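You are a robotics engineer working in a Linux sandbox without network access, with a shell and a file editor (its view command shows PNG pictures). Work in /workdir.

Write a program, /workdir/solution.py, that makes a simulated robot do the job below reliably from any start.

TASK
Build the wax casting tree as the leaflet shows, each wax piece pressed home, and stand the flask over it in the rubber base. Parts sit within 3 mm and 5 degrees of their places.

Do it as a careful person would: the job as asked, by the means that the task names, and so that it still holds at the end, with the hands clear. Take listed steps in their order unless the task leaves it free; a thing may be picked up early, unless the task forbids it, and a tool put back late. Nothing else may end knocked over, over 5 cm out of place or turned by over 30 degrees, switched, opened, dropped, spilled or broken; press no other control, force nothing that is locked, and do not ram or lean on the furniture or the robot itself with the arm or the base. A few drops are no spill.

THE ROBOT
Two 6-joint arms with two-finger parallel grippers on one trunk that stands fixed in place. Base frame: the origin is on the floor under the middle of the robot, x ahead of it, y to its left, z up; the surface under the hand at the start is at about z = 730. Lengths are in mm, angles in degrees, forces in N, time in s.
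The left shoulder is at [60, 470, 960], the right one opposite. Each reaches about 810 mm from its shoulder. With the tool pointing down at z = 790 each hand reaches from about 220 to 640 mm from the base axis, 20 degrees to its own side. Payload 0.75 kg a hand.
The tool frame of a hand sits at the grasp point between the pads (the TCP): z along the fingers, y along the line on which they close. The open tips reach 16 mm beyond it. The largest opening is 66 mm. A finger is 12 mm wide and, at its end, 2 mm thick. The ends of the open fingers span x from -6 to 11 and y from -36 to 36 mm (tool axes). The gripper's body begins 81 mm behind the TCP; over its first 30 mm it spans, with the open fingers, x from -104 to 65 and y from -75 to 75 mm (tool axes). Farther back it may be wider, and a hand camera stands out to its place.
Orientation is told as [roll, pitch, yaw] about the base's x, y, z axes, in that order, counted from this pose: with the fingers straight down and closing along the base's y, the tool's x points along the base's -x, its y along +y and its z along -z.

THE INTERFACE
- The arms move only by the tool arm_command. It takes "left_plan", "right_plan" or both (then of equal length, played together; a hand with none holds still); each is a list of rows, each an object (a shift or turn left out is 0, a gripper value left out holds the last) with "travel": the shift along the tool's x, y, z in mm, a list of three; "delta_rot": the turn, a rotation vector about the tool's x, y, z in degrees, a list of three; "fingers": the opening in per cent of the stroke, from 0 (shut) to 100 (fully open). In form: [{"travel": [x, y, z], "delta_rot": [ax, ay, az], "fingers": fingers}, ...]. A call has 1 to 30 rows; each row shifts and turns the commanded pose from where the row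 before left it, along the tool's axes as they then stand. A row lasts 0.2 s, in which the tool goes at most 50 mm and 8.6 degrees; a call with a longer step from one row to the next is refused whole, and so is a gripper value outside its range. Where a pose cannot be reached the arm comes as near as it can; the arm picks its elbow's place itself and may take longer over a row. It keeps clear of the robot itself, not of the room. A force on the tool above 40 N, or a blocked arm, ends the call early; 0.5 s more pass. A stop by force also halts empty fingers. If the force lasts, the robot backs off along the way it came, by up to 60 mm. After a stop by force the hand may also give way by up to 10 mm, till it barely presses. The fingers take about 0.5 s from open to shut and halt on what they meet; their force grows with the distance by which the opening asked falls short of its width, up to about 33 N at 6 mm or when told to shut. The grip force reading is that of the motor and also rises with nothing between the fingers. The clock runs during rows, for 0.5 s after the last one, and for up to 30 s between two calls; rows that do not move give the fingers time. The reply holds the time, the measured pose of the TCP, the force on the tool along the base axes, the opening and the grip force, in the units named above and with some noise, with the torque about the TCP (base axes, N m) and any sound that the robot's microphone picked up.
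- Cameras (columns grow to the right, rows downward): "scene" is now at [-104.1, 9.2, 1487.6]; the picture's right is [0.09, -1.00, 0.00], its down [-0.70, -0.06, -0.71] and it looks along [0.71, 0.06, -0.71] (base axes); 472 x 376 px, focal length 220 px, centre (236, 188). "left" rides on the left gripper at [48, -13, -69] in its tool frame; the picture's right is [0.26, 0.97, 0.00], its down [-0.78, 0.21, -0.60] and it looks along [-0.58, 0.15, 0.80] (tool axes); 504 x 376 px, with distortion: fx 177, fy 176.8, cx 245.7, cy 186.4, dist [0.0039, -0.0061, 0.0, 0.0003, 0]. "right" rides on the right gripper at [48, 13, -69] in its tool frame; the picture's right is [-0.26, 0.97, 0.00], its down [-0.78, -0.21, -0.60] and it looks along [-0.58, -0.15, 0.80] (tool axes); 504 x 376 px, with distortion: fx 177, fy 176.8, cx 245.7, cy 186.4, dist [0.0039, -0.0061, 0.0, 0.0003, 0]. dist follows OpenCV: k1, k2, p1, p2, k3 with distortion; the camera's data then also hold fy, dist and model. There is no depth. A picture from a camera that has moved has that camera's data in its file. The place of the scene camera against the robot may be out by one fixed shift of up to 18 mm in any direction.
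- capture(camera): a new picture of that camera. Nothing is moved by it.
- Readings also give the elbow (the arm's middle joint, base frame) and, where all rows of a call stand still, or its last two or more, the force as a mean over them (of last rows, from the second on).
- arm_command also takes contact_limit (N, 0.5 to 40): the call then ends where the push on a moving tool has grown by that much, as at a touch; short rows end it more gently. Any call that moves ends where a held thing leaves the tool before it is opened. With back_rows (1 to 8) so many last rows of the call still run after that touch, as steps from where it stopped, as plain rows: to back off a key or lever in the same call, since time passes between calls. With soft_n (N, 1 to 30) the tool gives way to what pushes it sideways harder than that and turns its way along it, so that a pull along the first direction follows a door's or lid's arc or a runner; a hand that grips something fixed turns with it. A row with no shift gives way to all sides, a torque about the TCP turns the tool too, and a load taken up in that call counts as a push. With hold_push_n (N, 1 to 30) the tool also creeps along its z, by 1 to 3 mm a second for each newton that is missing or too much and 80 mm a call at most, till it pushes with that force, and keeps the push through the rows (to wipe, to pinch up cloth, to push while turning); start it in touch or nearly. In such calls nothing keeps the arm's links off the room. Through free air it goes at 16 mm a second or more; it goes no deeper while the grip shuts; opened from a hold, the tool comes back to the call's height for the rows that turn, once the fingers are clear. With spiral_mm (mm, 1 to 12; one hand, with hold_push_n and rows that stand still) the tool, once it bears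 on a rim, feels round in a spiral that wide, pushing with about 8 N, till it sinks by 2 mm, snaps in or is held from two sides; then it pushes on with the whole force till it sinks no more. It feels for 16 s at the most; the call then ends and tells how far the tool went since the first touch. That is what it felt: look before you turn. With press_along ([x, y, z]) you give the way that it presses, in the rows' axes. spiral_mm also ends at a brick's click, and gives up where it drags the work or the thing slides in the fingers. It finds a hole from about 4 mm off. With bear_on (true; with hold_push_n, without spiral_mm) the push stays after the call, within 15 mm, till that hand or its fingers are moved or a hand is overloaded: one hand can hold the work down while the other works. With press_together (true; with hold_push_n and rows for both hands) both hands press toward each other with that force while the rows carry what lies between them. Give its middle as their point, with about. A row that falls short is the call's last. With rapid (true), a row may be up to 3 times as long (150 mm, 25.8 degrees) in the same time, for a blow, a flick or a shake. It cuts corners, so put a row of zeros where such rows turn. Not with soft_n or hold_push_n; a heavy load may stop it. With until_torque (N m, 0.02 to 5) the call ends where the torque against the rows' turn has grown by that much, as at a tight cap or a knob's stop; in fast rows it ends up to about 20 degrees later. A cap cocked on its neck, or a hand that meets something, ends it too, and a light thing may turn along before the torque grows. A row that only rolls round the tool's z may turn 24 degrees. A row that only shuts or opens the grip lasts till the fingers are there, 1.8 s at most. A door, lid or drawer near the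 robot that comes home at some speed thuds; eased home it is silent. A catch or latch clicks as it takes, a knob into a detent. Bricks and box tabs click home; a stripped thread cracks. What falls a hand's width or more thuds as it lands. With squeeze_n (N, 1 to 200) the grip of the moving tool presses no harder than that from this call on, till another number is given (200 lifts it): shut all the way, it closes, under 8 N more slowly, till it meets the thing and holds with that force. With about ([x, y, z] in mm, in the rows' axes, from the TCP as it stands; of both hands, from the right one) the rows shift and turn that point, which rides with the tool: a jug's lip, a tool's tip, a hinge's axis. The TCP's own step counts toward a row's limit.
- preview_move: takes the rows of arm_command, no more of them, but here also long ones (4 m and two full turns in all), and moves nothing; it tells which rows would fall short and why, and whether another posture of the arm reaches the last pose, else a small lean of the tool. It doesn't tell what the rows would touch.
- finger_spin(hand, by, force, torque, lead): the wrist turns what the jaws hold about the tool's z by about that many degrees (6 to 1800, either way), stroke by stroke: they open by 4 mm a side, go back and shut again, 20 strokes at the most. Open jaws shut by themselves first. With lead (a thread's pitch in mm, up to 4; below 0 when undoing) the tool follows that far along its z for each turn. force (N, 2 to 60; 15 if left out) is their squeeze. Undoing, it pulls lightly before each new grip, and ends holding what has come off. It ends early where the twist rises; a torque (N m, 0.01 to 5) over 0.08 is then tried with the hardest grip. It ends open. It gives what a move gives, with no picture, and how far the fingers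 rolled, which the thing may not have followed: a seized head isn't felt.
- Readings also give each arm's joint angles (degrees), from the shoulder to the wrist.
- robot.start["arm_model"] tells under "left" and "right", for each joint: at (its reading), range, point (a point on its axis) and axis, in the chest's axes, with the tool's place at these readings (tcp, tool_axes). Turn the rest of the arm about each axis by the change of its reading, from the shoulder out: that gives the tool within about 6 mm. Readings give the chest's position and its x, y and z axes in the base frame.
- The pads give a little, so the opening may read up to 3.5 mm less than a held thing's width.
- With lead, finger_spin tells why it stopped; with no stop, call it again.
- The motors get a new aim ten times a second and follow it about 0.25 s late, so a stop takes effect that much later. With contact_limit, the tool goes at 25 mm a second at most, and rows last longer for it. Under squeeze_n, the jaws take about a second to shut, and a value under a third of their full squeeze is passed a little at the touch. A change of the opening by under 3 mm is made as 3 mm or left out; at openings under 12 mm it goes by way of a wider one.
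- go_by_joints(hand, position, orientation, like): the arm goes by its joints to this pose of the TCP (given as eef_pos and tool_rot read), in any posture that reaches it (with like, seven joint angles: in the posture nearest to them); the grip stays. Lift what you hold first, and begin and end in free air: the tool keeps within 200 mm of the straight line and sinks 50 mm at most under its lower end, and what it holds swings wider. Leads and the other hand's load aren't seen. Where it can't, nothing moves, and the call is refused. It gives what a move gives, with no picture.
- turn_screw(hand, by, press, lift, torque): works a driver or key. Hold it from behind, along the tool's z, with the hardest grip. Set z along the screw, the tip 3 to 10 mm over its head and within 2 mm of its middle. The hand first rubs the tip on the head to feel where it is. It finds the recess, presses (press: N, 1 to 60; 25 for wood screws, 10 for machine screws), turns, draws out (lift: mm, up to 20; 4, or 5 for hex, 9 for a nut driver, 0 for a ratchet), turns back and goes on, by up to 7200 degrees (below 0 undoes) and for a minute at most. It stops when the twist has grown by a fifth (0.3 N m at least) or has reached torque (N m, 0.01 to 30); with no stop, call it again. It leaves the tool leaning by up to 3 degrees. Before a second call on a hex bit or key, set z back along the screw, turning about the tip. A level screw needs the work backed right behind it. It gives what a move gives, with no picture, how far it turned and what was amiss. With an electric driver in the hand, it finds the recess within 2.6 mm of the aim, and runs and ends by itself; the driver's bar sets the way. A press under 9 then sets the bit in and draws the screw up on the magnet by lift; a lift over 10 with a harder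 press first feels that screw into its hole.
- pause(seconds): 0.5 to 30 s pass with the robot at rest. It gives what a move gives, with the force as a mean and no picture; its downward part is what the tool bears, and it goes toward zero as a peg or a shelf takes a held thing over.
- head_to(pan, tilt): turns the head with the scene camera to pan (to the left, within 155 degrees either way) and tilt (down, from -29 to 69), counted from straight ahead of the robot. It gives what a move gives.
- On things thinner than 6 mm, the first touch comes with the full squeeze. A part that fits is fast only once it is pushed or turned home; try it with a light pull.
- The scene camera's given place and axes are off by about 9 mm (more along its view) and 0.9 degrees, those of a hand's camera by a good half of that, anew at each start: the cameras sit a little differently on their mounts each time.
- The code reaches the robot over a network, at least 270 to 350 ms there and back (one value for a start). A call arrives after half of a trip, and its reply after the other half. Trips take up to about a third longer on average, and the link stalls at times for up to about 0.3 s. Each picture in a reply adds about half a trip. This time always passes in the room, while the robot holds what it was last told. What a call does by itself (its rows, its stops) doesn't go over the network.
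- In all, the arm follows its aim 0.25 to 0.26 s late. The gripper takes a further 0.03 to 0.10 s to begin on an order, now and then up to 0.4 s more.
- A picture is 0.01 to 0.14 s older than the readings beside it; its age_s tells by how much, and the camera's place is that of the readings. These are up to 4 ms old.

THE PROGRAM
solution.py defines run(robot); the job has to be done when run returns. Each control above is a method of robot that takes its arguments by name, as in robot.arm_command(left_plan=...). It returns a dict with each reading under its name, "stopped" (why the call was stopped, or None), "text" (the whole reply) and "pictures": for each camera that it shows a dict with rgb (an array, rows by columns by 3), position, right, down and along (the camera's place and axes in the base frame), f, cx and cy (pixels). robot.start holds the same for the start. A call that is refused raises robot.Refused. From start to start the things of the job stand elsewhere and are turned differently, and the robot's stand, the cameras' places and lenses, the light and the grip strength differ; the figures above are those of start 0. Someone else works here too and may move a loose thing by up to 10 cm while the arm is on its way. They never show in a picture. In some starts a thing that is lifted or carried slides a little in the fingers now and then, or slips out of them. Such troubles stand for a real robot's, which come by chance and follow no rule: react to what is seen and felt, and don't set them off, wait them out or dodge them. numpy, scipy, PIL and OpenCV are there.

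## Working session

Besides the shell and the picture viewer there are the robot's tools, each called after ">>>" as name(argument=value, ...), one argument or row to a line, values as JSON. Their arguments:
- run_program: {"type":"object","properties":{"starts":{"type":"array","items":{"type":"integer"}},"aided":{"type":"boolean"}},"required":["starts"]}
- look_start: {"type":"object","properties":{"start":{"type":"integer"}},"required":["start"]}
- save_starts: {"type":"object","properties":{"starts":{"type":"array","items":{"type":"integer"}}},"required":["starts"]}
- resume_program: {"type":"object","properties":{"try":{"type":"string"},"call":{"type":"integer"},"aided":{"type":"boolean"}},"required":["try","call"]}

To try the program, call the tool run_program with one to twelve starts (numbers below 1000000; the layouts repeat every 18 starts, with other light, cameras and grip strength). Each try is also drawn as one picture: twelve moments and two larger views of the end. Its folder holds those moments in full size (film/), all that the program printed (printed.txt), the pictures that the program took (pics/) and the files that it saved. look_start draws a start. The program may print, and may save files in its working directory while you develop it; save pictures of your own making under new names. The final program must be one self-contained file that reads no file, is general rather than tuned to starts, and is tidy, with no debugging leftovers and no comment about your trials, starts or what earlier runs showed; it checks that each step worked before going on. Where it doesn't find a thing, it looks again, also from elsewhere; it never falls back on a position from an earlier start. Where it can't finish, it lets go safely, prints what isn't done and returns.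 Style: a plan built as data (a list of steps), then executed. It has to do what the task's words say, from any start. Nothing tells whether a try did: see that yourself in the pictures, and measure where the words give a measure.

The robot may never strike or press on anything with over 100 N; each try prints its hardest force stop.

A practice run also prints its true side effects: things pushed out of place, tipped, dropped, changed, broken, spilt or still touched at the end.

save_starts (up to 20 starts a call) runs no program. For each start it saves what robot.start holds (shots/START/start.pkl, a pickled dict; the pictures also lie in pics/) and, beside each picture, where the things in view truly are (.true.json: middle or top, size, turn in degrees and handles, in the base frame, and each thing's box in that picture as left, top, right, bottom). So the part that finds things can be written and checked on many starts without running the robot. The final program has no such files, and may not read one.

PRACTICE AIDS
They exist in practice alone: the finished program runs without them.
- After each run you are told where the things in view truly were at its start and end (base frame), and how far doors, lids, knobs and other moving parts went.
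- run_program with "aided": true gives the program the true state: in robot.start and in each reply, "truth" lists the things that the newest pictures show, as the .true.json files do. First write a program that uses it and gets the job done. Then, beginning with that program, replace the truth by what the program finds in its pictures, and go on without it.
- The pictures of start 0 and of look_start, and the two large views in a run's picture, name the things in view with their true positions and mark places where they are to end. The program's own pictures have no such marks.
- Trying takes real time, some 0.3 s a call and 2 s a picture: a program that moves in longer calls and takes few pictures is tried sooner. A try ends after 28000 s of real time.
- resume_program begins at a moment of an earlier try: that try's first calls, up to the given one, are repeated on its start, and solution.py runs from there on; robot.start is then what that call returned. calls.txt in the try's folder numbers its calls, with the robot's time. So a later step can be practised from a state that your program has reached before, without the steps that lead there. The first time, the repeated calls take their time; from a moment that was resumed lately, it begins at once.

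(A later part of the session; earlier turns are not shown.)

```bash
cd /workdir; cat src/i_grasp.py src/j_handle.py src/k_job.py
```

```text
# ------------------------------------------------------------------------------------ planning

class Grip:
    """A way to hold a thing. Its frame lies between the pads, with y along the closing line and z up.

    aligns: how truly the pads line the thing up, in degrees about the frame's axes.
    askew: how far the thing turns in its rack to suit the pads. low: the tips rest on the board.
    """

    def __init__(self, frame, tilt, width, opening, cost, aligns, askew=0, bite=5, low=False):
        self.frame, self.width, self.opening, self.cost = frame, width, opening, cost
        self.aligns, self.askew, self.low = np.array(aligns), askew, low
        self.hold = frame @ lean(0, tilt) @ shift(-3, 0, bite - 16)
        self.take = spin(askew) @ self.hold


def face_grips(height, width, stiff=False):
    """Grips on the faces of a flat piece; a stiff one does not quite line up with the pads."""
    return [Grip(spin(side) @ shift(z=height), tilt, width, 22 + abs(askew) / 4,
                 abs(tilt - 42) / 5 + abs(askew) / 4 + 30 * bool(stiff and askew),
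                 (1, 50, 50 if stiff and not askew else 1), askew)
            for side, tilt, askew in box((-90, 90), range(22, 63, 5), (0, -9, 9, -17, 17, -25, 25))]


def edge_grips(height, width, lying):
    """Grips on the edges of a flat piece; lying is the height of these edges when it lies on the board."""
    grips = [Grip(spin(side) @ shift(z=height), tilt, width, width + 14, 8 + abs(tilt - 42) / 5, (50, 50, 50))
             for side, tilt in box((0, 180), range(22, 73, 5))]
    return grips + [Grip(spin(side) @ shift(lying - 6.3, 0, height), tilt, width, width + 12, 60 + abs(tilt - 66) / 5,
                         (50, 50, 50), low=True) for side, tilt in box((0, 180), range(50, 87, 4))]


def trunk_grips(height, width):
    return [Grip(spin(side) @ shift(z=height), tilt, width, 30, abs(tilt - 35) / 5, (1, 50, 50))
            for side, tilt in box(range(0, 360, 15), range(5, 70, 10))]


def wall_grips(radius, top, width):
    return [Grip(spin(angle) @ shift(radius, 0, top - 9 + tilt / 12) @ spin(side), tilt, width, 28,
                 abs(tilt - 20) / 5, (4, 50, 50), bite=9)
            for angle, side, tilt in box(range(0, 360, 15), (-90, 90), (0, 10, 20, 30, 40, 48, 55))]


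GRIPS = {"ring": face_grips(31, 6.7) + edge_grips(25, 21.6, 3.3),
         "leaf": face_grips(30, 3.8, stiff=True) + edge_grips(26.5, 16.2, 2.5),
         "fan": face_grips(32, 3.8, stiff=True) + edge_grips(35.5, 20.8, 2.3),
         "red": trunk_grips(39, 12.2), "green": trunk_grips(47, 11),
         "flask": wall_grips(FLASK_RADIUS - 1, FLASK_HEIGHT, 2.8)}


class Seat:
    """A place for a thing: its pose there, the turns that look alike, and how it goes in.

    depth: how far it sinks in. rise: the height it is brought in at. play: how far off it may seem once it is in.
    """

    def __init__(self, parent, T, turns, depth=PEG, rise=PEG + HOVER, play=2.5, snaps=True):
        self.parent, self.T, self.turns, self.play = parent, T, turns, play
        self.depth, self.rise, self.snaps, self.filled = depth, rise, snaps, False

    def world(self):
        return self.parent.world() @ self.T


class Move:
    """An arm takes a thing by a grip to a seat, where it stands at one of the seat's turns."""

    def __init__(self, arm, body, grip, seat, turn_):
        self.arm, self.body, self.grip, self.seat, self.turn = arm, body, grip, seat, turn_
        self.bias = np.zeros(3)

    def goal(self, rise):
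        """The tool's pose with the held thing so far above its seat.

        The thing is upright, but high up it may lean towards the arm to spare that a full stretch.
        """
        foot, hold = self.seat.world() @ shift(z=rise), spin(self.turn) @ inverse(self.body.T)
        axis = unit(np.cross(foot[:3, 3] - self.arm.kinematics.shoulder, EZ)) @ foot[:3, :3]
        angles = np.linspace(0, np.clip((rise - PEG - HOVER) / 9, 0, 14), 8)
        poses = np.array([foot @ spin(angle, axis) @ hold for angle in angles])
        return poses[np.argmin(strain(self.arm.angles_for(poses)) + angles / 10)]

    def miss(self):
        """How far the foot of the thing is beside and above its seat."""
        x, y, z = carry(inverse(self.seat.world()), self.body.position)
        return np.hypot(x, y), z


def strain(q):
    """How awkward postures are: stretched out, with a straight wrist or near a joint's stop."""
    over = [(q[..., 1] - 52) / 4, (30 - q[..., 4]) / 6, (np.abs(q[..., 3]) - 110) / 15, (np.abs(q[..., 5]) - 130) / 15,
            (q[..., 4] - 105) / 6, (52 - q[..., 2]) / 7]
    return np.nan_to_num((np.maximum(over, 0) ** 2).sum(0), nan=np.inf)


def reach_cost(arm, poses, rises):
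    """The strain of tool poses and of the places straight above them."""
    costs = [strain(arm.angles_for(shift(z=rise) @ poses.reshape(-1, 4, 4))) for rise in rises]
    return np.max(costs, axis=0).reshape(poses.shape[:-2])


def raised(T, rise):
    """A tool pose drawn back upwards in the plane between the fingers."""
    return shift(*rise * unit(EZ - T[2, 1] * T[:3, 1])) @ T


def headroom(world, arm, body, gap, T):
    """The least clearance of the hand on its way down to a tool pose."""
    room = Room(world, arm, gap, spare=[body], alone=True)
    return min(room.at(q, 8) for q in arm.angles_for(np.array([raised(T, rise) for rise in (0, 12, HOVER)])))


def pick_headroom(world, arm, body, grip):
    """The least clearance of the open hand on its way to a grip; that to the thing itself counts double."""
    T = body.world() @ grip.take
    room = headroom(world, arm, body, grip.opening, raised(T, 5 * grip.low))
    for q in arm.angles_for(np.array([raised(T, rise) for rise in (0, 8, 16)])) if room > 0 else ():
        points, radii = arm.balls(q, grip.opening)
        room = min(room, 2 * body.shape.clearance(carry(inverse(body.world()), points), radii, 8))
    return room


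def crowding(clearance):
    return np.inf if clearance < 2 else 40 / clearance - 5


def by_cost(option):
    return option[0]


def cheapest(costs, extra):
    """The index with the least sum of a known cost and an extra one that is dear to work out."""
    best = np.inf, None
    for tried, i in enumerate(np.argsort(costs, axis=None)):
        index = np.unravel_index(i, costs.shape)
        if costs[index] >= best[0] or best[1] and tried > 300:
            break
        best = min(best, (costs[index] + extra(*index), index), key=by_cost)
    return best


def is_upright(body):
    return angle_between(body.world()[:3, 2], EZ) < 30


def plan_move(world, arm, body, seat):
    """The best way for an arm to take a thing to a seat, with its cost."""
    upright = is_upright(body)
    grips = [grip for grip in GRIPS[body.name] if not (grip.low if upright else grip.askew)]
    takes = body.world() @ np.array([grip.take for grip in grips])
    places = seat.world() @ np.array([spin(angle) for angle in seat.turns]) @ np.array([[grip.hold] for grip in grips])
    costs = reach_cost(arm, takes, (0, HOVER)) / 2 + [grip.cost for grip in grips] + (takes[:, 2, 1] / 0.2) ** 2
    costs = costs[:, None] + reach_cost(arm, places, (0, min(seat.rise, 80)))
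    picking = functools.cache(lambda i: crowding(pick_headroom(world, arm, body, grips[i])))
    cost, index = cheapest(costs, lambda i, j: picking(i) if picking(i) == np.inf else
                           picking(i) + crowding(headroom(world, arm, body, grips[i].width + 9, places[i, j])))
    return cost, index and Move(arm, body, grips[index[0]], seat, seat.turns[index[1]])


def stands(world, body):
    """The free holes on the board where a wax part can be stood for a new grip."""
    others = [thing for thing in world.things if thing not in (body, world.board)]
    middles = carry(inverse(world.board.world()), [thing.middle for thing in others])[:, :2]
    apart = 3 + body.shape.half[1] + np.array([thing.shape.half[1] for thing in others])
    if body.name in RACKS:
        yaws = (0, -20, 20) if is_upright(body) else (0, -20, 20, -45, 45, 90)
        holes, turns = itertools.chain(*RACKS.values()), (0, 180)
    else:
        holes, yaws, turns = [] if body is world.flask else PUCKS, (0,), (0, 90, 180, 270)
    return [Seat(world.board, shift(x, y, RACK_TOP - PEG) @ spin(yaw), turns, snaps=False)
            for x, y in holes if (cdist([(x, y)], middles) > apart).all() for yaw in yaws]


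def plan_relay(world, arms, body, seat):
    """The best move of a wax part to a stand from which one of the arms can take it on to its seat."""
    best, home = (np.inf, None), body.T
    for stand in stands(world, body):
        body.T = stand.T
        onward = min(plan_move(world, arm, body, seat)[0] for arm in arms)
        body.T = home
        for arm in world.arms if onward < best[0] else ():
            cost, move = plan_move(world, arm, body, stand)
            best = min(best, (cost + onward, move), key=by_cost)
    return best


def plan_stow(world, arm):
    """The best move of the held piece to a stand, or None."""
    moves = [Move(arm, arm.held, arm.move.grip, stand, yaw) for stand in stands(world, arm.held) for yaw in stand.turns]
    goals = np.reshape([move.goal(0) for move in moves], (-1, 4, 4))
    room = lambda i: crowding(headroom(world, arm, arm.held, arm.gap + 10, goals[i]))
    index = moves and cheapest(reach_cost(arm, goals, (0, PEG + HOVER)), room)[1]
    return moves[index[0]] if index else None


def plan_step(world, name, seats):
    """The next move towards filling one of the seats with a thing of the given kind."""
    bodies = [body for body in world.stock[name] if not body.placed]
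    seats, arms = [seat for seat in seats if not seat.filled], world.arms
    if name in RACKS:
        arms, side = [world.builder], np.sign(world.builder.kinematics.shoulder[1])
        bodies.sort(key=lambda body: -side * body.position[1])
        seats.sort(key=lambda seat: side * seat.T[1, 3])
    for body in bodies:
        cost, move = min((plan_move(world, arm, body, seats[0]) for arm in arms), key=by_cost)
        if cost > 25:
            detour, relay = plan_relay(world, arms, body, seats[0])
            move = relay if detour + 15 < cost else move
        if move:
            return move
    raise Lost(bodies[0], "cannot be taken to its place")


def arc(world, angle, count):
    """The movements that turn the base through an angle in so many steps, and leave it level in its ring."""
    start, goal = world.base.world(), world.board.world() @ spin(heading(world.base.T) + angle)
    return np.array([between(start, goal, share) @ inverse(start) for share in np.linspace(0, 1, count + 1)])


def plan_turn(world, handle, angle):
    """The arm and the grip that take a part of the tree farthest through an angle, and the angle that is left."""
    grips = [grip for grip in GRIPS[handle.name] if not (grip.askew or grip.low)]
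    for share in (1, 0.85, 0.7, 0.55):
        poses = np.array([arc(world, share * angle + 4 * np.sign(angle), 3) @ handle.world() @ grip.hold
                          for grip in grips])
        costs = np.array([reach_cost(arm, poses, (0, HOVER)).max(1) for arm in world.arms])
        room = lambda i, j: min(headroom(world, world.arms[i], handle, grips[j].opening, T) for T in poses[j])
        index = cheapest(costs + [grip.cost for grip in grips], lambda i, j: crowding(room(i, j)))[1]
        if index:
            return world.arms[index[0]], grips[index[1]], (1 - share) * angle
    raise Trouble("no way to turn the tree")


def plan_stance(world):
    """Which arm sets the flat pieces, and how far the base is turned to bring their cups within its reach."""
    red = shift(z=BOSS_TOP - PEG)
    green = red @ shift(z=RED_TOP - PEG)
    seats = np.array([red @ shift(x, y, RED_CUP_TOP - PEG) for x, y in RED_CUPS]
                     + [green @ shift(x, y, GREEN_CUP_TOP - PEG) for x, y in GREEN_CUPS])
    holds = np.array([grip.hold for grip in GRIPS["ring"] if grip.cost < 5 and not grip.askew])
    takes = {name: np.array([grip.take for grip in GRIPS[name] if grip.cost < 15]) for name in RACKS}
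    pieces = [piece.world() @ takes[name] for name in RACKS for piece in world.stock[name]]
    options = []
    for arm in world.arms:
        relays = sum(reach_cost(arm, poses, [0]).min() > 15 for poses in pieces)
        for angle in (0, -20, 20, -28, 28, -36, 36):
            worst = reach_cost(arm, world.board.world() @ spin(angle) @ seats[:, None] @ holds, [0]).min(1).max()
            options.append((worst + 3 * relays + (4 + abs(angle) / 20) * bool(angle), arm, angle))
    return min(options, key=by_cost)[1:]


# ------------------------------------------------------------------------------------ handling

SLIDES = box(range(-7, 8), range(-7, 8), range(-42, 43, 3))
SLIDE_POSES = np.array([shift(x, 0, z) @ spin(angle, EY) for x, z, angle in SLIDES])
# The flask's way into the rim: height over its seat, tilt and sideways shift of its foot.
FLASK_WAY = np.array([(145, 0, 0), (120, 0, 0), (95, 0, 0), (70, 0, 0), (48, 0, 0),
                      (34, 5, -3), (22, 5, -4.5), (9.5, 5, -4.5), (8, 5, 7), (5, 0, 4)])


def settle(arm, goal, point, tolerance):
    """Nudges a point of the hand to where it would be with the tool at the goal."""
    for _ in range(5):
        now = carry(arm.tool.world(), point)
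        error = carry(goal, point) - now
        if arm.force[2] > 12:
            raise Trouble(f"the {arm.name} hand has come down on something")
        if np.linalg.norm(error) < tolerance:
            return
        arm.nudge(now, error, np.ones(3))


def confirm(world, arm, body):
    """Makes sure that a thing stands where it is believed to be, or nearly."""
    view = arm.view()
    if not world.fit(view, arm, [body]) and body.samples:
        body.loosen(spread((3, 3, 1), (4, 4, 8)), shift(*body.shape.middle))
        if not world.fit(view, arm, [body]):
            raise Lost(body)


def reach_for(world, arm, body, grip):
    """Brings the open fingers down round a thing, checking on the way that it is still there."""
    goal = lambda rise: raised(body.world() @ grip.take, rise)
    far = arm.angles_for(np.array([goal(rise) for rise in (70, 55, 40, HOVER)]))
    room = Room(world, arm, grip.opening, alone=True)
    travel(world, arm, next((q for q in far if room.at(q) > 10), arm.exact(goal(HOVER))), grip.opening)
    if Room(world, arm, grip.opening, spare=[body]).at(arm.exact(goal(0))) < 1:
        park(world, world.other(arm))
    last, pinch = 2 * grip.low, carry(inverse(grip.hold), grip.frame[:3, 3])
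    confirm(world, arm, body)
    try:
        for rise, step in ((18, 10), (last, 4)):
            arm.slide(goal(rise), step)
            confirm(world, arm, body)
        settle(arm, goal(last), pinch, 1.0)
    except Trouble:
        withdraw(arm, grip.opening)
        raise
    if grip.low:
        arm.press(goal(-1), carry(goal(0), pinch), 2)


def shut_on(arm, body, grip):
    arm.grip(0, rest=5)
    if abs(arm.gap - grip.width) > 1.5 + 0.1 * grip.width:
        withdraw(arm, grip.opening)
        raise Lost(body)


def withdraw(arm, gap, rise=HOVER + 10):
    arm.grip(gap, rest=4)
    arm.slide(raised(arm.tool.world(), rise), 6)


def pick(world, move):
    arm, body, grip = move.arm, move.body, move.grip
    reach_for(world, arm, body, grip)
    shut_on(arm, body, grip)
    body.T = body.T @ spin(grip.askew)
    body.attach(arm.tool)
    arm.move, arm.weight = move, FLASK_WEIGHT * (body is world.flask)
    turning = 6 if grip.aligns[2] < 5 else 0.6 if body.name in RACKS else 2
    body.loosen(spread((0.7, 2, 0.5), (3, 2, turning)), grip.frame)
    body.pin(inverse(grip.hold), spread((50, 0.25, 50), grip.aligns), grip.frame)
    arm.slide(shift(z=HOVER) @ arm.tool.world(), 4)
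    check_hold(arm)
    study(world, arm, [arm])


def study(world, arm, eyes, slack=1.0):
    """Finds anew how the thing sits in the fingers, allowing for ever larger slides."""
    body, grip, views = arm.held, arm.move.grip.frame, [(eye, eye.view()) for eye in eyes]
    for sweep, mm, degrees in ((False, 1.2 * slack, 4 * slack), (True, 1.2, 4), (False, 5, 15)):
        if sweep and body is not world.flask:
            slides = grip @ SLIDE_POSES @ inverse(grip)
            scores = sum(view.scan(body, [body], world.scene(eye), body.world() @ slides) for eye, view in views)
            body.T = body.T @ slides[np.argmax(scores - 0.0005 * np.abs(SLIDES).sum(1))]
        body.loosen(spread((mm, 0.2, mm), (0.4, degrees, 0.1 if body.name in RACKS else degrees / 3)), grip)
        found, clear = False, True
        for eye, view in views:
            found |= world.fit(view, eye, [body])
            clear &= body.samples < 40 or body.support > body.least + 0.1 and body.footing > 0.45
        if found and clear:
            return
    if not found and body is not world.flask:
        raise Lost(body)


def post_observer(world, arm, seat):
    """Takes the free hand's camera to where it sees best how the held thing leans between the fingers."""
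    mouth, size = carry(seat.world(), seat.depth * EZ), arm.held.shape.radius
    across = arm.tool.world()[:3, 1]

    def doubt(eyes):
        rays = (eyes - mouth)[:, None] / 130
        square = (rays ** 2).sum(-1, keepdims=True)
        sureness = (np.eye(3) - rays * rays.transpose(0, 2, 1) / square) / square + np.outer(across, across)
        return np.sqrt(np.diagonal(np.linalg.inv(sureness + 0.02 * np.eye(3)), axis1=1, axis2=2) @ [1, 1, 0.5]) / 2

    heights, ignored = ([1, 60, 120], world.things) if arm.held is world.flask else ([1, 10, 22], [arm.held])
    points = mouth + np.vstack([np.outer(heights, EZ), np.c_[circle(3.5, 4)[1:], np.full(4, heights[1] / 2)]])
    return watch(world, world.other(arm), points, (50 + 1.5 * size, 330), doubt, ignored=ignored)


def lower(world, move, eyes):
    """Feels a peg down to the mouth of its seat; tells whether it got there in line."""
    arm, seat = move.arm, move.seat
    arm.slide(move.goal(seat.depth + 9), 4, relax=False)
    study(world, arm, eyes, 0.3)
    for _ in range(14):
        error = carry(seat.world(), seat.depth * EZ) - arm.held.position
        height, aside = -error[2], np.hypot(*error[:2])
        if height < 0.2:
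            return aside < 2
        error[2] = np.clip(-1 - height, -2.5, 0) if aside < 0.7 + 0.2 * height else np.clip(2 - height, -2, 1)
        arm.nudge(arm.held.position, error, np.array([1, 1, 0.7]))
        check_hold(arm)
        if height > 2:
            arm.trim()
    return height < 1.5


def hook_in(world, move, eyes):
    """Lowers the flask over the tree, tilts its far edge into the rim, draws it against that and rights it.

    The arm's bias is learnt on the long way down; a second try starts just above the rim.
    """
    arm, seat = move.arm, move.seat
    way, start = unit((arm.held.middle - arm.tool.position) * [1, 1, 0]), move.miss()[1]
    for height, tilt, aside in FLASK_WAY[FLASK_WAY[:, 0] < max(start - 10, 23)]:
        foot = carry(seat.world(), height * EZ)
        tip = shift(*foot + aside * way - move.bias) @ spin(tilt, np.cross(EZ, way)) @ shift(*-foot)
        arm.slide(tip @ move.goal(height), 4 if height > 40 else 2, relax=False)
        check_hold(arm)
        if height > seat.depth and start > 50:
            study(world, arm, eyes, 0.3)
            move.bias += 0.6 * (arm.held.position - carry(seat.world(), height * EZ) - aside * way)
    return True


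def snapped(world):
    return any("snap" in sound for sound in world.sounds)


def enter(move):
    """Wiggles the thing down into its seat with a light push."""
    for force, sway in ((4, 2.5), (4, 3.5), (5, 4)):
        move.arm.press(move.goal(move.miss()[1] - 2), move.body.position, force, sway)
        check_hold(move.arm)
        aside, height = move.miss()
        if height < 2.5 or aside > move.seat.play + 0.5:
            return


def press_home(world, move):
    """Presses ever harder, as long as the thing stays in line, until it snaps."""
    for force in range(8, 25, 4):
        aside, height = move.miss()
        if snapped(world) or aside > 4.5 or height < -3.5:
            return
        move.arm.press(move.goal(height - 0.7), move.body.position, force)
        check_hold(move.arm)


def sink(world, move, eyes):
    """Works a thing home from the mouth of its seat, looking after each push; tells whether it got there."""
    world.sounds, down = [], False
    for push in range(4):
        if down:
            press_home(world, move)
        else:
            enter(move)
        move.arm.slacken()
        world.base.loosen(spread((0.3, 0.3, 0), (0, 0, 0.7)))
        if snapped(world):
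            return True
        study(world, move.arm, eyes)
        aside, height = move.miss()
        if aside > move.seat.play or not -3 < height < move.seat.depth - 3:
            return False
        if height < 2 and not move.seat.snaps:
            return True
        down = move.seat.snaps and (height < 2.5 or push > 0)
    return False


def back_off(move):
    """Lifts the held thing if it is in its seat or just over it."""
    aside, height = move.miss()
    if aside < 15 and height < move.seat.rise - 15:
        arm, rise = move.arm, move.seat.rise
        arm.slide(move.goal(rise) if arm.weight else shift(z=rise - height) @ arm.tool.world(), 4)


def insert(world, move):
    """Takes the held thing to its seat and presses it home."""
    arm, body, seat = move.arm, move.body, move.seat
    approach = hook_in if body is world.flask else lower
    back_off(move)
    travel(world, arm, arm.exact(move.goal(seat.rise)))
    eyes = [world.other(arm), arm] if post_observer(world, arm, seat) else [arm]
    for attempt in range(3):
        study(world, arm, eyes)
        if headroom(world, arm, body, arm.gap, move.goal(0)) < attempt - 1.5:
            raise Trouble(f"the {body.name} sits askew in the fingers")
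        if approach(world, move, eyes) and sink(world, move, eyes):
            return
        arm.slide(shift(z=seat.depth + 14 - move.miss()[1]) @ arm.tool.world(), 4)
    raise Trouble(f"the {body.name} does not go in")


def let_go(arm, parent):
    if arm.weight:
        arm.weight = 0
        arm.slacken()
    arm.held.attach(parent)
    arm.move = None


def release(world, move):
    """Lets go of a thing in its seat, and looks whether it stays there."""
    arm, body, seat = move.arm, move.body, move.seat
    let_go(arm, seat.parent)
    turn_ = wrap(heading(inverse(seat.T) @ body.T), 90 if body in (world.red, world.green) else 360)
    body.reset(seat.parent, seat.T @ spin(turn_), spread(0.2 if seat.snaps else 0.7, (0.5, 0.5, 1)))
    seat.filled = body.placed = seat.snaps
    withdraw(arm, arm.gap + 10)
    confirm(world, arm, body)
    if np.abs(move.miss()).max() > 2.5:
        raise Trouble(f"the {body.name} is not in its seat")
    seat.filled, body.placed = True, seat.parent is not world.board


def lay_down(world, arm):
    """Sets the held thing down on a bare part of the board."""
    body, move = arm.held, arm.move
    back_off(move)
    spots = carry(world.board.world(), box(range(-130, 100, 30), range(-290, 100, 30), [0]))
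    goals = np.array([shift(*spot - move.seat.world()[:3, 3]) for spot in spots]) @ move.goal(0)
    room = Room(world, arm, arm.gap + 10, alone=True)
    costs = reach_cost(arm, goals, (0, HOVER)) + np.linalg.norm(spots - body.position, axis=1) / 100
    index = cheapest(costs, lambda i: 60 - 3 * room.at(arm.angles_for(shift(z=20) @ goals[i])[0], 20))[1]
    if index:
        travel(world, arm, arm.exact(shift(z=HOVER + 10) @ goals[index]))
        arm.slide(goals[index], 3)
    let_go(arm, world.board)
    world.things.remove(body)
    withdraw(arm, arm.gap + 10)


def put_away(world, arm):
    """Frees a hand: a flat piece goes back into a rack if it can, anything else onto the board."""
    with contextlib.suppress(Trouble):
        back_off(arm.move)
        move = plan_stow(world, arm)
        if move:
            arm.move = move
            insert(world, move)
            release(world, move)
    if arm.held:
        lay_down(world, arm)


def swing(world, arm, angle):
    """Takes a hand that grips the tree round the base's axis, and looks how far the tree has followed."""
    base, start = world.base, arm.tool.world()
    arm.follow([arm.exact(T @ start) for T in arc(world, angle, 3 + int(abs(angle) / 2))[1:]], relax=False)
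    base.T = base.T @ spin(0.8 * heading(arm.tool.world() @ inverse(start)))
    base.loosen(spread((0.5, 0.5, 0), (0, 0, 4)))
    world.board.loosen(spread((1, 1, 0), (0, 0, 0.3)))
    world.fit(arm.view(), arm)


def turn_tree(world, handle, angle, tolerance):
    """Turns the tree with its base, by its topmost part, until it stands at an angle to the board."""
    missing = lambda: angle - heading(inverse(world.board.world()) @ world.red.world())
    for _ in range(4):
        if abs(missing()) < tolerance and world.base.T[2, 3] < 1.5:
            return
        arm, grip, rest = plan_turn(world, handle, missing())
        reach_for(world, arm, handle, grip)
        shut_on(arm, handle, grip)
        with contextlib.suppress(Trouble):
            for _ in range(3):
                if abs(missing() - rest) > tolerance / 2 or world.base.T[2, 3] > 1.5:
                    swing(world, arm, missing() - rest)
        arm.slacken()
        withdraw(arm, grip.opening)
        world.base.loosen(spread((0.3, 0.3, 0), (0, 0, 1.5)))
        world.fit(arm.view(), arm)
    if abs(missing()) > 2 * tolerance:
        raise Trouble("the tree does not turn")


# ----------------------------------------------------------------------------------------- job

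def write_off(world, body):
    """Forgets the place of a thing that was moved or has slipped; what is left in the fingers is laid down."""
    for arm in world.arms:
        if arm.held is body and arm.gap > 1.2:
            lay_down(world, arm)
        elif arm.held is body:
            let_go(arm, world.board)
    world.things = [thing for thing in world.things if thing is not body]


def find_missing(world):
    for body in itertools.chain(*reversed(world.stock.values())):
        if not body.placed and (body not in world.things or body.name in LOOSE and body.misses >= 2):
            find(world, body)


def fill(world, name, seats):
    """Fills each of the seats with a thing of the given kind.

    After a setback the step is tried again; after two in a row the thing is gripped or sought anew.
    """
    move, in_a_row, setbacks = None, 0, 0
    while not all(seat.filled for seat in seats):
        try:
            if not (move and move.arm.held):
                find_missing(world)
                move = plan_step(world, name, seats)
                pick(world, move)
            insert(world, move)
            release(world, move)
            in_a_row = 0
        except Trouble as trouble:
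            in_a_row, setbacks = in_a_row + 1, setbacks + 1
            if setbacks > 6 + len(seats):
                raise
            print(f"Trying again: {trouble}.")
            if isinstance(trouble, Lost) and not trouble.body.placed:
                write_off(world, trouble.body)
            elif in_a_row % 2 == 0 and move and move.arm.held:
                put_away(world, move.arm)
            elif in_a_row % 2 == 0 and move and not move.body.placed:
                write_off(world, move.body)


def take_stance(world):
    world.builder, angle = plan_stance(world)
    turn_tree(world, world.red, angle, 5)


def give_up(world):
    """Puts down what the hands hold, if need be where it is, and takes them clear."""
    for arm in world.arms:
        with contextlib.suppress(Trouble):
            if arm.held:
                put_away(world, arm)
        with contextlib.suppress(Trouble):
            if arm.held:
                let_go(arm, world.board)
                withdraw(arm, arm.gap + 10)
    with contextlib.suppress(Trouble):
        clear_hands(world)


def make_plan(world):
    """The leaflet's steps, as (what, action, arguments)."""
    square, flat, any_way = (0, 90, 180, 270), (0, 180), range(0, 360, 15)
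    trunk = lambda parent, top: [Seat(parent, shift(z=top - PEG), square)]
    cups = lambda parent, places, top: [Seat(parent, shift(x, y, top - PEG), flat) for x, y in places]
    rim = [Seat(world.base, shift(z=BASE_FLOOR), any_way, BASE_RIM - BASE_FLOOR, rise=165, play=5, snaps=False)]
    return [
        ("find the board", find_board, ()),
        ("find the tiers and the flask", find_missing, ()),
        ("press the red tier into the base", fill, ("red", trunk(world.base, BOSS_TOP))),
        ("bring the cups within reach", take_stance, ()),
        ("press the rings into the red cups", fill, ("ring", cups(world.red, RED_CUPS, RED_CUP_TOP))),
        ("press the green tier into the red one", fill, ("green", trunk(world.red, RED_TOP))),
        ("press the leaves into the green cups", fill, ("leaf", cups(world.green, GREEN_CUPS, GREEN_CUP_TOP))),
        ("press the fan into the top", fill, ("fan", cups(world.green, [(0, 0)], GREEN_TOP))),
        ("leave the tree square to the board", turn_tree, (world.stock["fan"][0], 0, 2.5)),
        ("stand the flask in the base", fill, ("flask", rim)),
        ("take the hands clear", clear_hands, ()),
    ]


def run(robot):
    world = World(robot)
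    plan = make_plan(world)
    for number, (what, action, arguments) in enumerate(plan):
        try:
            action(world, *arguments)
        except Trouble as trouble:
            print(f"Giving up: {trouble}. Not done: " + "; ".join(step[0] for step in plan[number:]) + ".")
            give_up(world)
            return
        print(f"Done: {what}.")
```

```bash
cd /workdir; grep -n "call 25[0-9]\|call 2[6-9][0-9]" runs/035_start56/trace.txt | head -5; sed -n 135,200p runs/035_start56/trace.txt | cut -c1-220; ls runs/035_start56 | head -50
```

```text
[296 797s]   TROUBLE the leaf is not where it was
[296 797s]   confirm leaf sup 0.03/114 moved [0. 0. 0. 0. 0. 0.]
[303 826s]  inspect leaf [ -8. 292.   9.] True [ -19.1  290.3    5.3    5.2    2.6 -177.4] world [393.5 260.8 766.3] sup 0.54/92
[303 826s] PICK left leaf at [-19.1 290.3   5.3] tilt 42 askew 0 to [-17.7 -17.7  31.5]    cpu 109
[306 839s]   TROUBLE the leaf is not where it was
[306 839s]   confirm leaf sup 0.30/121 moved [0. 0. 0. 0. 0. 0.]
[313 870s]  inspect leaf [ -8. 292.   9.] True [-20.6 289.4   6.4  -5.3  -1.3 179.4] world [392.  260.3 767.5] sup 0.75/111
[313 870s] PICK left leaf at [-20.6 289.4   6.4] tilt 42 askew 0 to [-17.7 -17.7  31.5]    cpu 115
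[316 884s]   TROUBLE the leaf is not where it was
[316 884s]   confirm leaf sup 0.28/120 moved [0. 0. 0. 0. 0. 0.]
[323 914s]  inspect leaf [ -8. 292.   9.] True [ -20.8  289.5    6.7    4.5   -0.2 -179.6] world [392.  260.7 767.8] sup 0.79/113
[323 914s] PICK left leaf at [-20.8 289.5   6.7] tilt 42 askew 0 to [-17.7 -17.7  31.5]    cpu 120
[326 928s]   TROUBLE the leaf is not where it was
[326 928s]   confirm leaf sup 0.31/119 moved [0. 0. 0. 0. 0. 0.]
[333 958s]  inspect leaf [ -8. 292.   9.] True [-20.6 289.3   6.4  -0.1  -2.5  -1.3] world [392.4 260.6 767.5] sup 0.74/104
[333 958s] PICK left leaf at [-20.6 289.3   6.4] tilt 42 askew 0 to [-17.7 -17.7  31.5]    cpu 126
[336 972s]   TROUBLE the leaf is not where it was
[336 972s]   confirm leaf sup 0.28/129 moved [0. 0. 0. 0. 0. 0.]
[343 1004s]  inspect leaf [ -8. 292.   9.] True [-20.5 289.4   7.   -4.5  -0.3 179.5] world [392.4 260.7 768.1] sup 0.70/107
[343 1004s] PICK left leaf at [-20.5 289.4   7. ] tilt 42 askew 0 to [-17.7 -17.7  31.5]    cpu 132
[346 1018s]   TROUBLE the leaf is not where it was
[346 1018s]   confirm leaf sup 0.03/120 moved [0. 0. 0. 0. 0. 0.]
[353 1049s]  inspect leaf [ -8. 292.   9.] True [-20.3 289.5   6.4  -4.9  -0.3 178.9] world [392.4 260.8 767.5] sup 0.79/112
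[353 1049s] PICK left leaf at [-20.3 289.5   6.4] tilt 42 askew 0 to [-17.7 -17.7  31.5]    cpu 138
[356 1062s]   TROUBLE the leaf is not where it was
[356 1062s]   confirm leaf sup 0.33/126 moved [0. 0. 0. 0. 0. 0.]
[363 1094s]  inspect leaf [ -8. 292.   9.] True [ -20.6  289.4    6.9    3.8   -0.4 -179.6] world [392.5 260.8 768. ] sup 0.73/101
[363 1094s] PICK left leaf at [-20.6 289.4   6.9] tilt 42 askew 0 to [-17.7 -17.7  31.5]    cpu 143
[366 1106s]   confirm leaf sup 0.42/128 moved [-1.4 -0.3 -2.2  0.3 -0.8 -0.3]
[368 1110s]   confirm leaf sup 0.58/148 moved [ 0.3  0.   0.1  0.1 -0.2 -0.2]
[370 1114s]   confirm leaf sup 0.89/142 moved [ 0.3  0.1  0.   0.1 -0.7  0.1]
[374 1122s]  shut: off [-0.2  0.2 -0.   0.4  0.8 -0.7] gap 3.8 F [-2.  0. -3.]
[376 1125s]   study 111 sup 0.44/62 f0.51 at [  -7.1 -306.6  -51.6    4.1    0.2   -2.6] sd [1.14 1.84 1.57] slip [-0.4  0.6 -1.  -0.  -4.2  0.3]
[376 1125s]  held: gap 3.8 slip [-0.4  0.6 -1.  -0.  -4.2  0.3] F [-1.  1. -1.]
[378 1141s]   observer True [-155.  -37.   81.] own [-14.  80.  92.]
[380 1141s]   study 11 sup 0.71/74 f0.59 at [ 0.7 -3.3 27.7 -4.9 -0.6 -0.2] sd [0.23 0.3  0.17] slip [ 0.4  0.1 -0.1 -0.4 -0.1  0.4]
[383 1146s]   study 11 sup 0.74/77 f0.64 at [ 0.7 -1.9 13.4 -0.4  0.1  0.7] sd [0.2  0.29 0.17] slip [ 0.4 -0.2 -0.  -0.2 -0.2  1. ]
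[389 1157s]   lower True (0.8 0.4|14.9|-1) (-0.2 0.5|13.5|-3) (-0.0 0.1|12.2|0) (0.0 -1.0|10.4|2) (0.5 -0.2|9.4|4) (-0.1 0.1|7.8|4)
[390 1160s]   enter None 4~: (-0.5 -0.5|1.1|6) []
[393 1162s]   study 11 sup 0.74/57 f0.72 at [-0.1 -0.1  1.5 -1.   0.   1.2] sd [0.23 0.47 0.18] slip [ 0.4 -0.5  0.1  0.2  0.3  1.7]
[395 1168s]   push 8: (0.9 -0.2|1.1|13) 12: (0.3 -0.1|-0.0|12) ['snap']
[399 1175s]   confirm leaf sup 0.71/148 moved [-0.1  0.1 -0.1  0.3  0.1  0.4]
[399 1175s]  released leaf at [  -0.1    0.1   -0.1    0.2   -0.5 -179.8] sup 0.71/148 base [-0.9 -0.  -0.1  0.   0.2  1.5]
[399 1175s] STASH
[399 1175s] PICK left leaf at [-19.5 240.1   4.6] tilt 42 askew 0 to [ 17.7 -17.7  31.5]    cpu 152
[401 1181s]   confirm leaf sup 0.42/115 moved [-0.  -0.  -0.  -0.  -0.1  0. ]
[403 1185s]   confirm leaf sup 0.53/133 moved [-0.  0.  0. -0. -0.  0.]
[405 1190s]   confirm leaf sup 0.89/131 moved [-0.   0.   0.   0.   0.1  0.1]
[407 1194s]  shut: off [-0.7  0.4 -0.   0.  -0.1  0.2] gap 3.8 F [ 5. -2. -1.]
[409 1198s]   study 1 sup 0.54/69 f0.65 at [-29.1 256.2 -47.7  -2.3  -0.6  -2. ] sd [0.71 1.43 0.81] slip [-0.2  0.1  0.4  0.5 -2.4  0.1]
[409 1198s]  held: gap 3.8 slip [-0.2  0.1  0.4  0.5 -2.4  0.1] F [-1.  0.  1.]
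[411 1207s]   observer True [-114.  -38.   36.] own [-14.  81.  90.]
[413 1207s]   study 11 sup 0.69/76 f0.65 at [ 0.1  2.4 28.1  2.3  0.2 -0.1] sd [0.2  0.16 0.13] slip [ 0.1  0.1  0.   0.2 -1.   0.2]
[416 1212s]   study 11 sup 0.70/71 f0.71 at [ 1.   0.7 13.3  1.  -0.2  0. ] sd [0.18 0.15 0.12] slip [ 0.6  0.1  0.1  0.2 -0.6  0.2]
[418 1217s]   lower True (-0.5 0.1|10.6|2) (-0.1 0.2|8.4|2)
[420 1225s]   enter None 4~: (-1.0 1.2|5.5|-0) 4~: (3.4 0.4|1.4|9) []
[423 1226s]   study 111 sup 0.64/58 f0.65 at [ 0.3 -0.1  1.3  1.7 -1.3 -0.3] sd [0.22 0.19 0.11] slip [ 0.7 -0.1 -0.1  0.4  2.7  0.1]
[425 1233s]   push 8: (-0.5 0.7|0.2|9) 12: (-0.3 0.6|-1.2|15) ['snap']
[429 1240s]   confirm leaf sup 0.67/135 moved [-0.4  0.8 -0.2 -0.3 -0.5 -0.6]
[429 1240s]  released leaf at [-0.2  0.1 -0.1 -0.2 -0.4  0.6] sup 0.67/135 base [-0.3  1.4  0.9  1.1  1.   1.1]
[429 1240s] STASH
[429 1240s] PICK left leaf at [-19.8 190.    5. ] tilt 42 askew 0 to [17.7 17.7 31.5]    cpu 160
[431 1246s]   confirm leaf sup 0.45/124 moved [-0. -0. -0. -0. -0.  0.]
[433 1250s]   confirm leaf sup 0.59/143 moved [-0. -0.  0. -0. -0.  0.]
[435 1254s]   confirm leaf sup 0.90/146 moved [-0.1  0.   0.   0.   0.1  0.1]
[436 1258s]  shut: off [-0.1 -0.6  0.1 -0.  -0.3  0.1] gap 3.8 F [ 0.  0. -0.]
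calls.txt
dev.pkl
film
film.png
pics
printed.txt
rgb_0.npz
rgb_1.npz
rgb_2.npz
rgb_3.npz
solution.py
st_111.pkl
st_13.pkl
st_144.pkl
st_191.pkl
st_221.pkl
st_260.pkl
st_35.pkl
st_399.pkl
st_429.pkl
st_458.pkl
st_492.pkl
st_525.pkl
st_576.pkl
st_72.pkl
trace.txt
```

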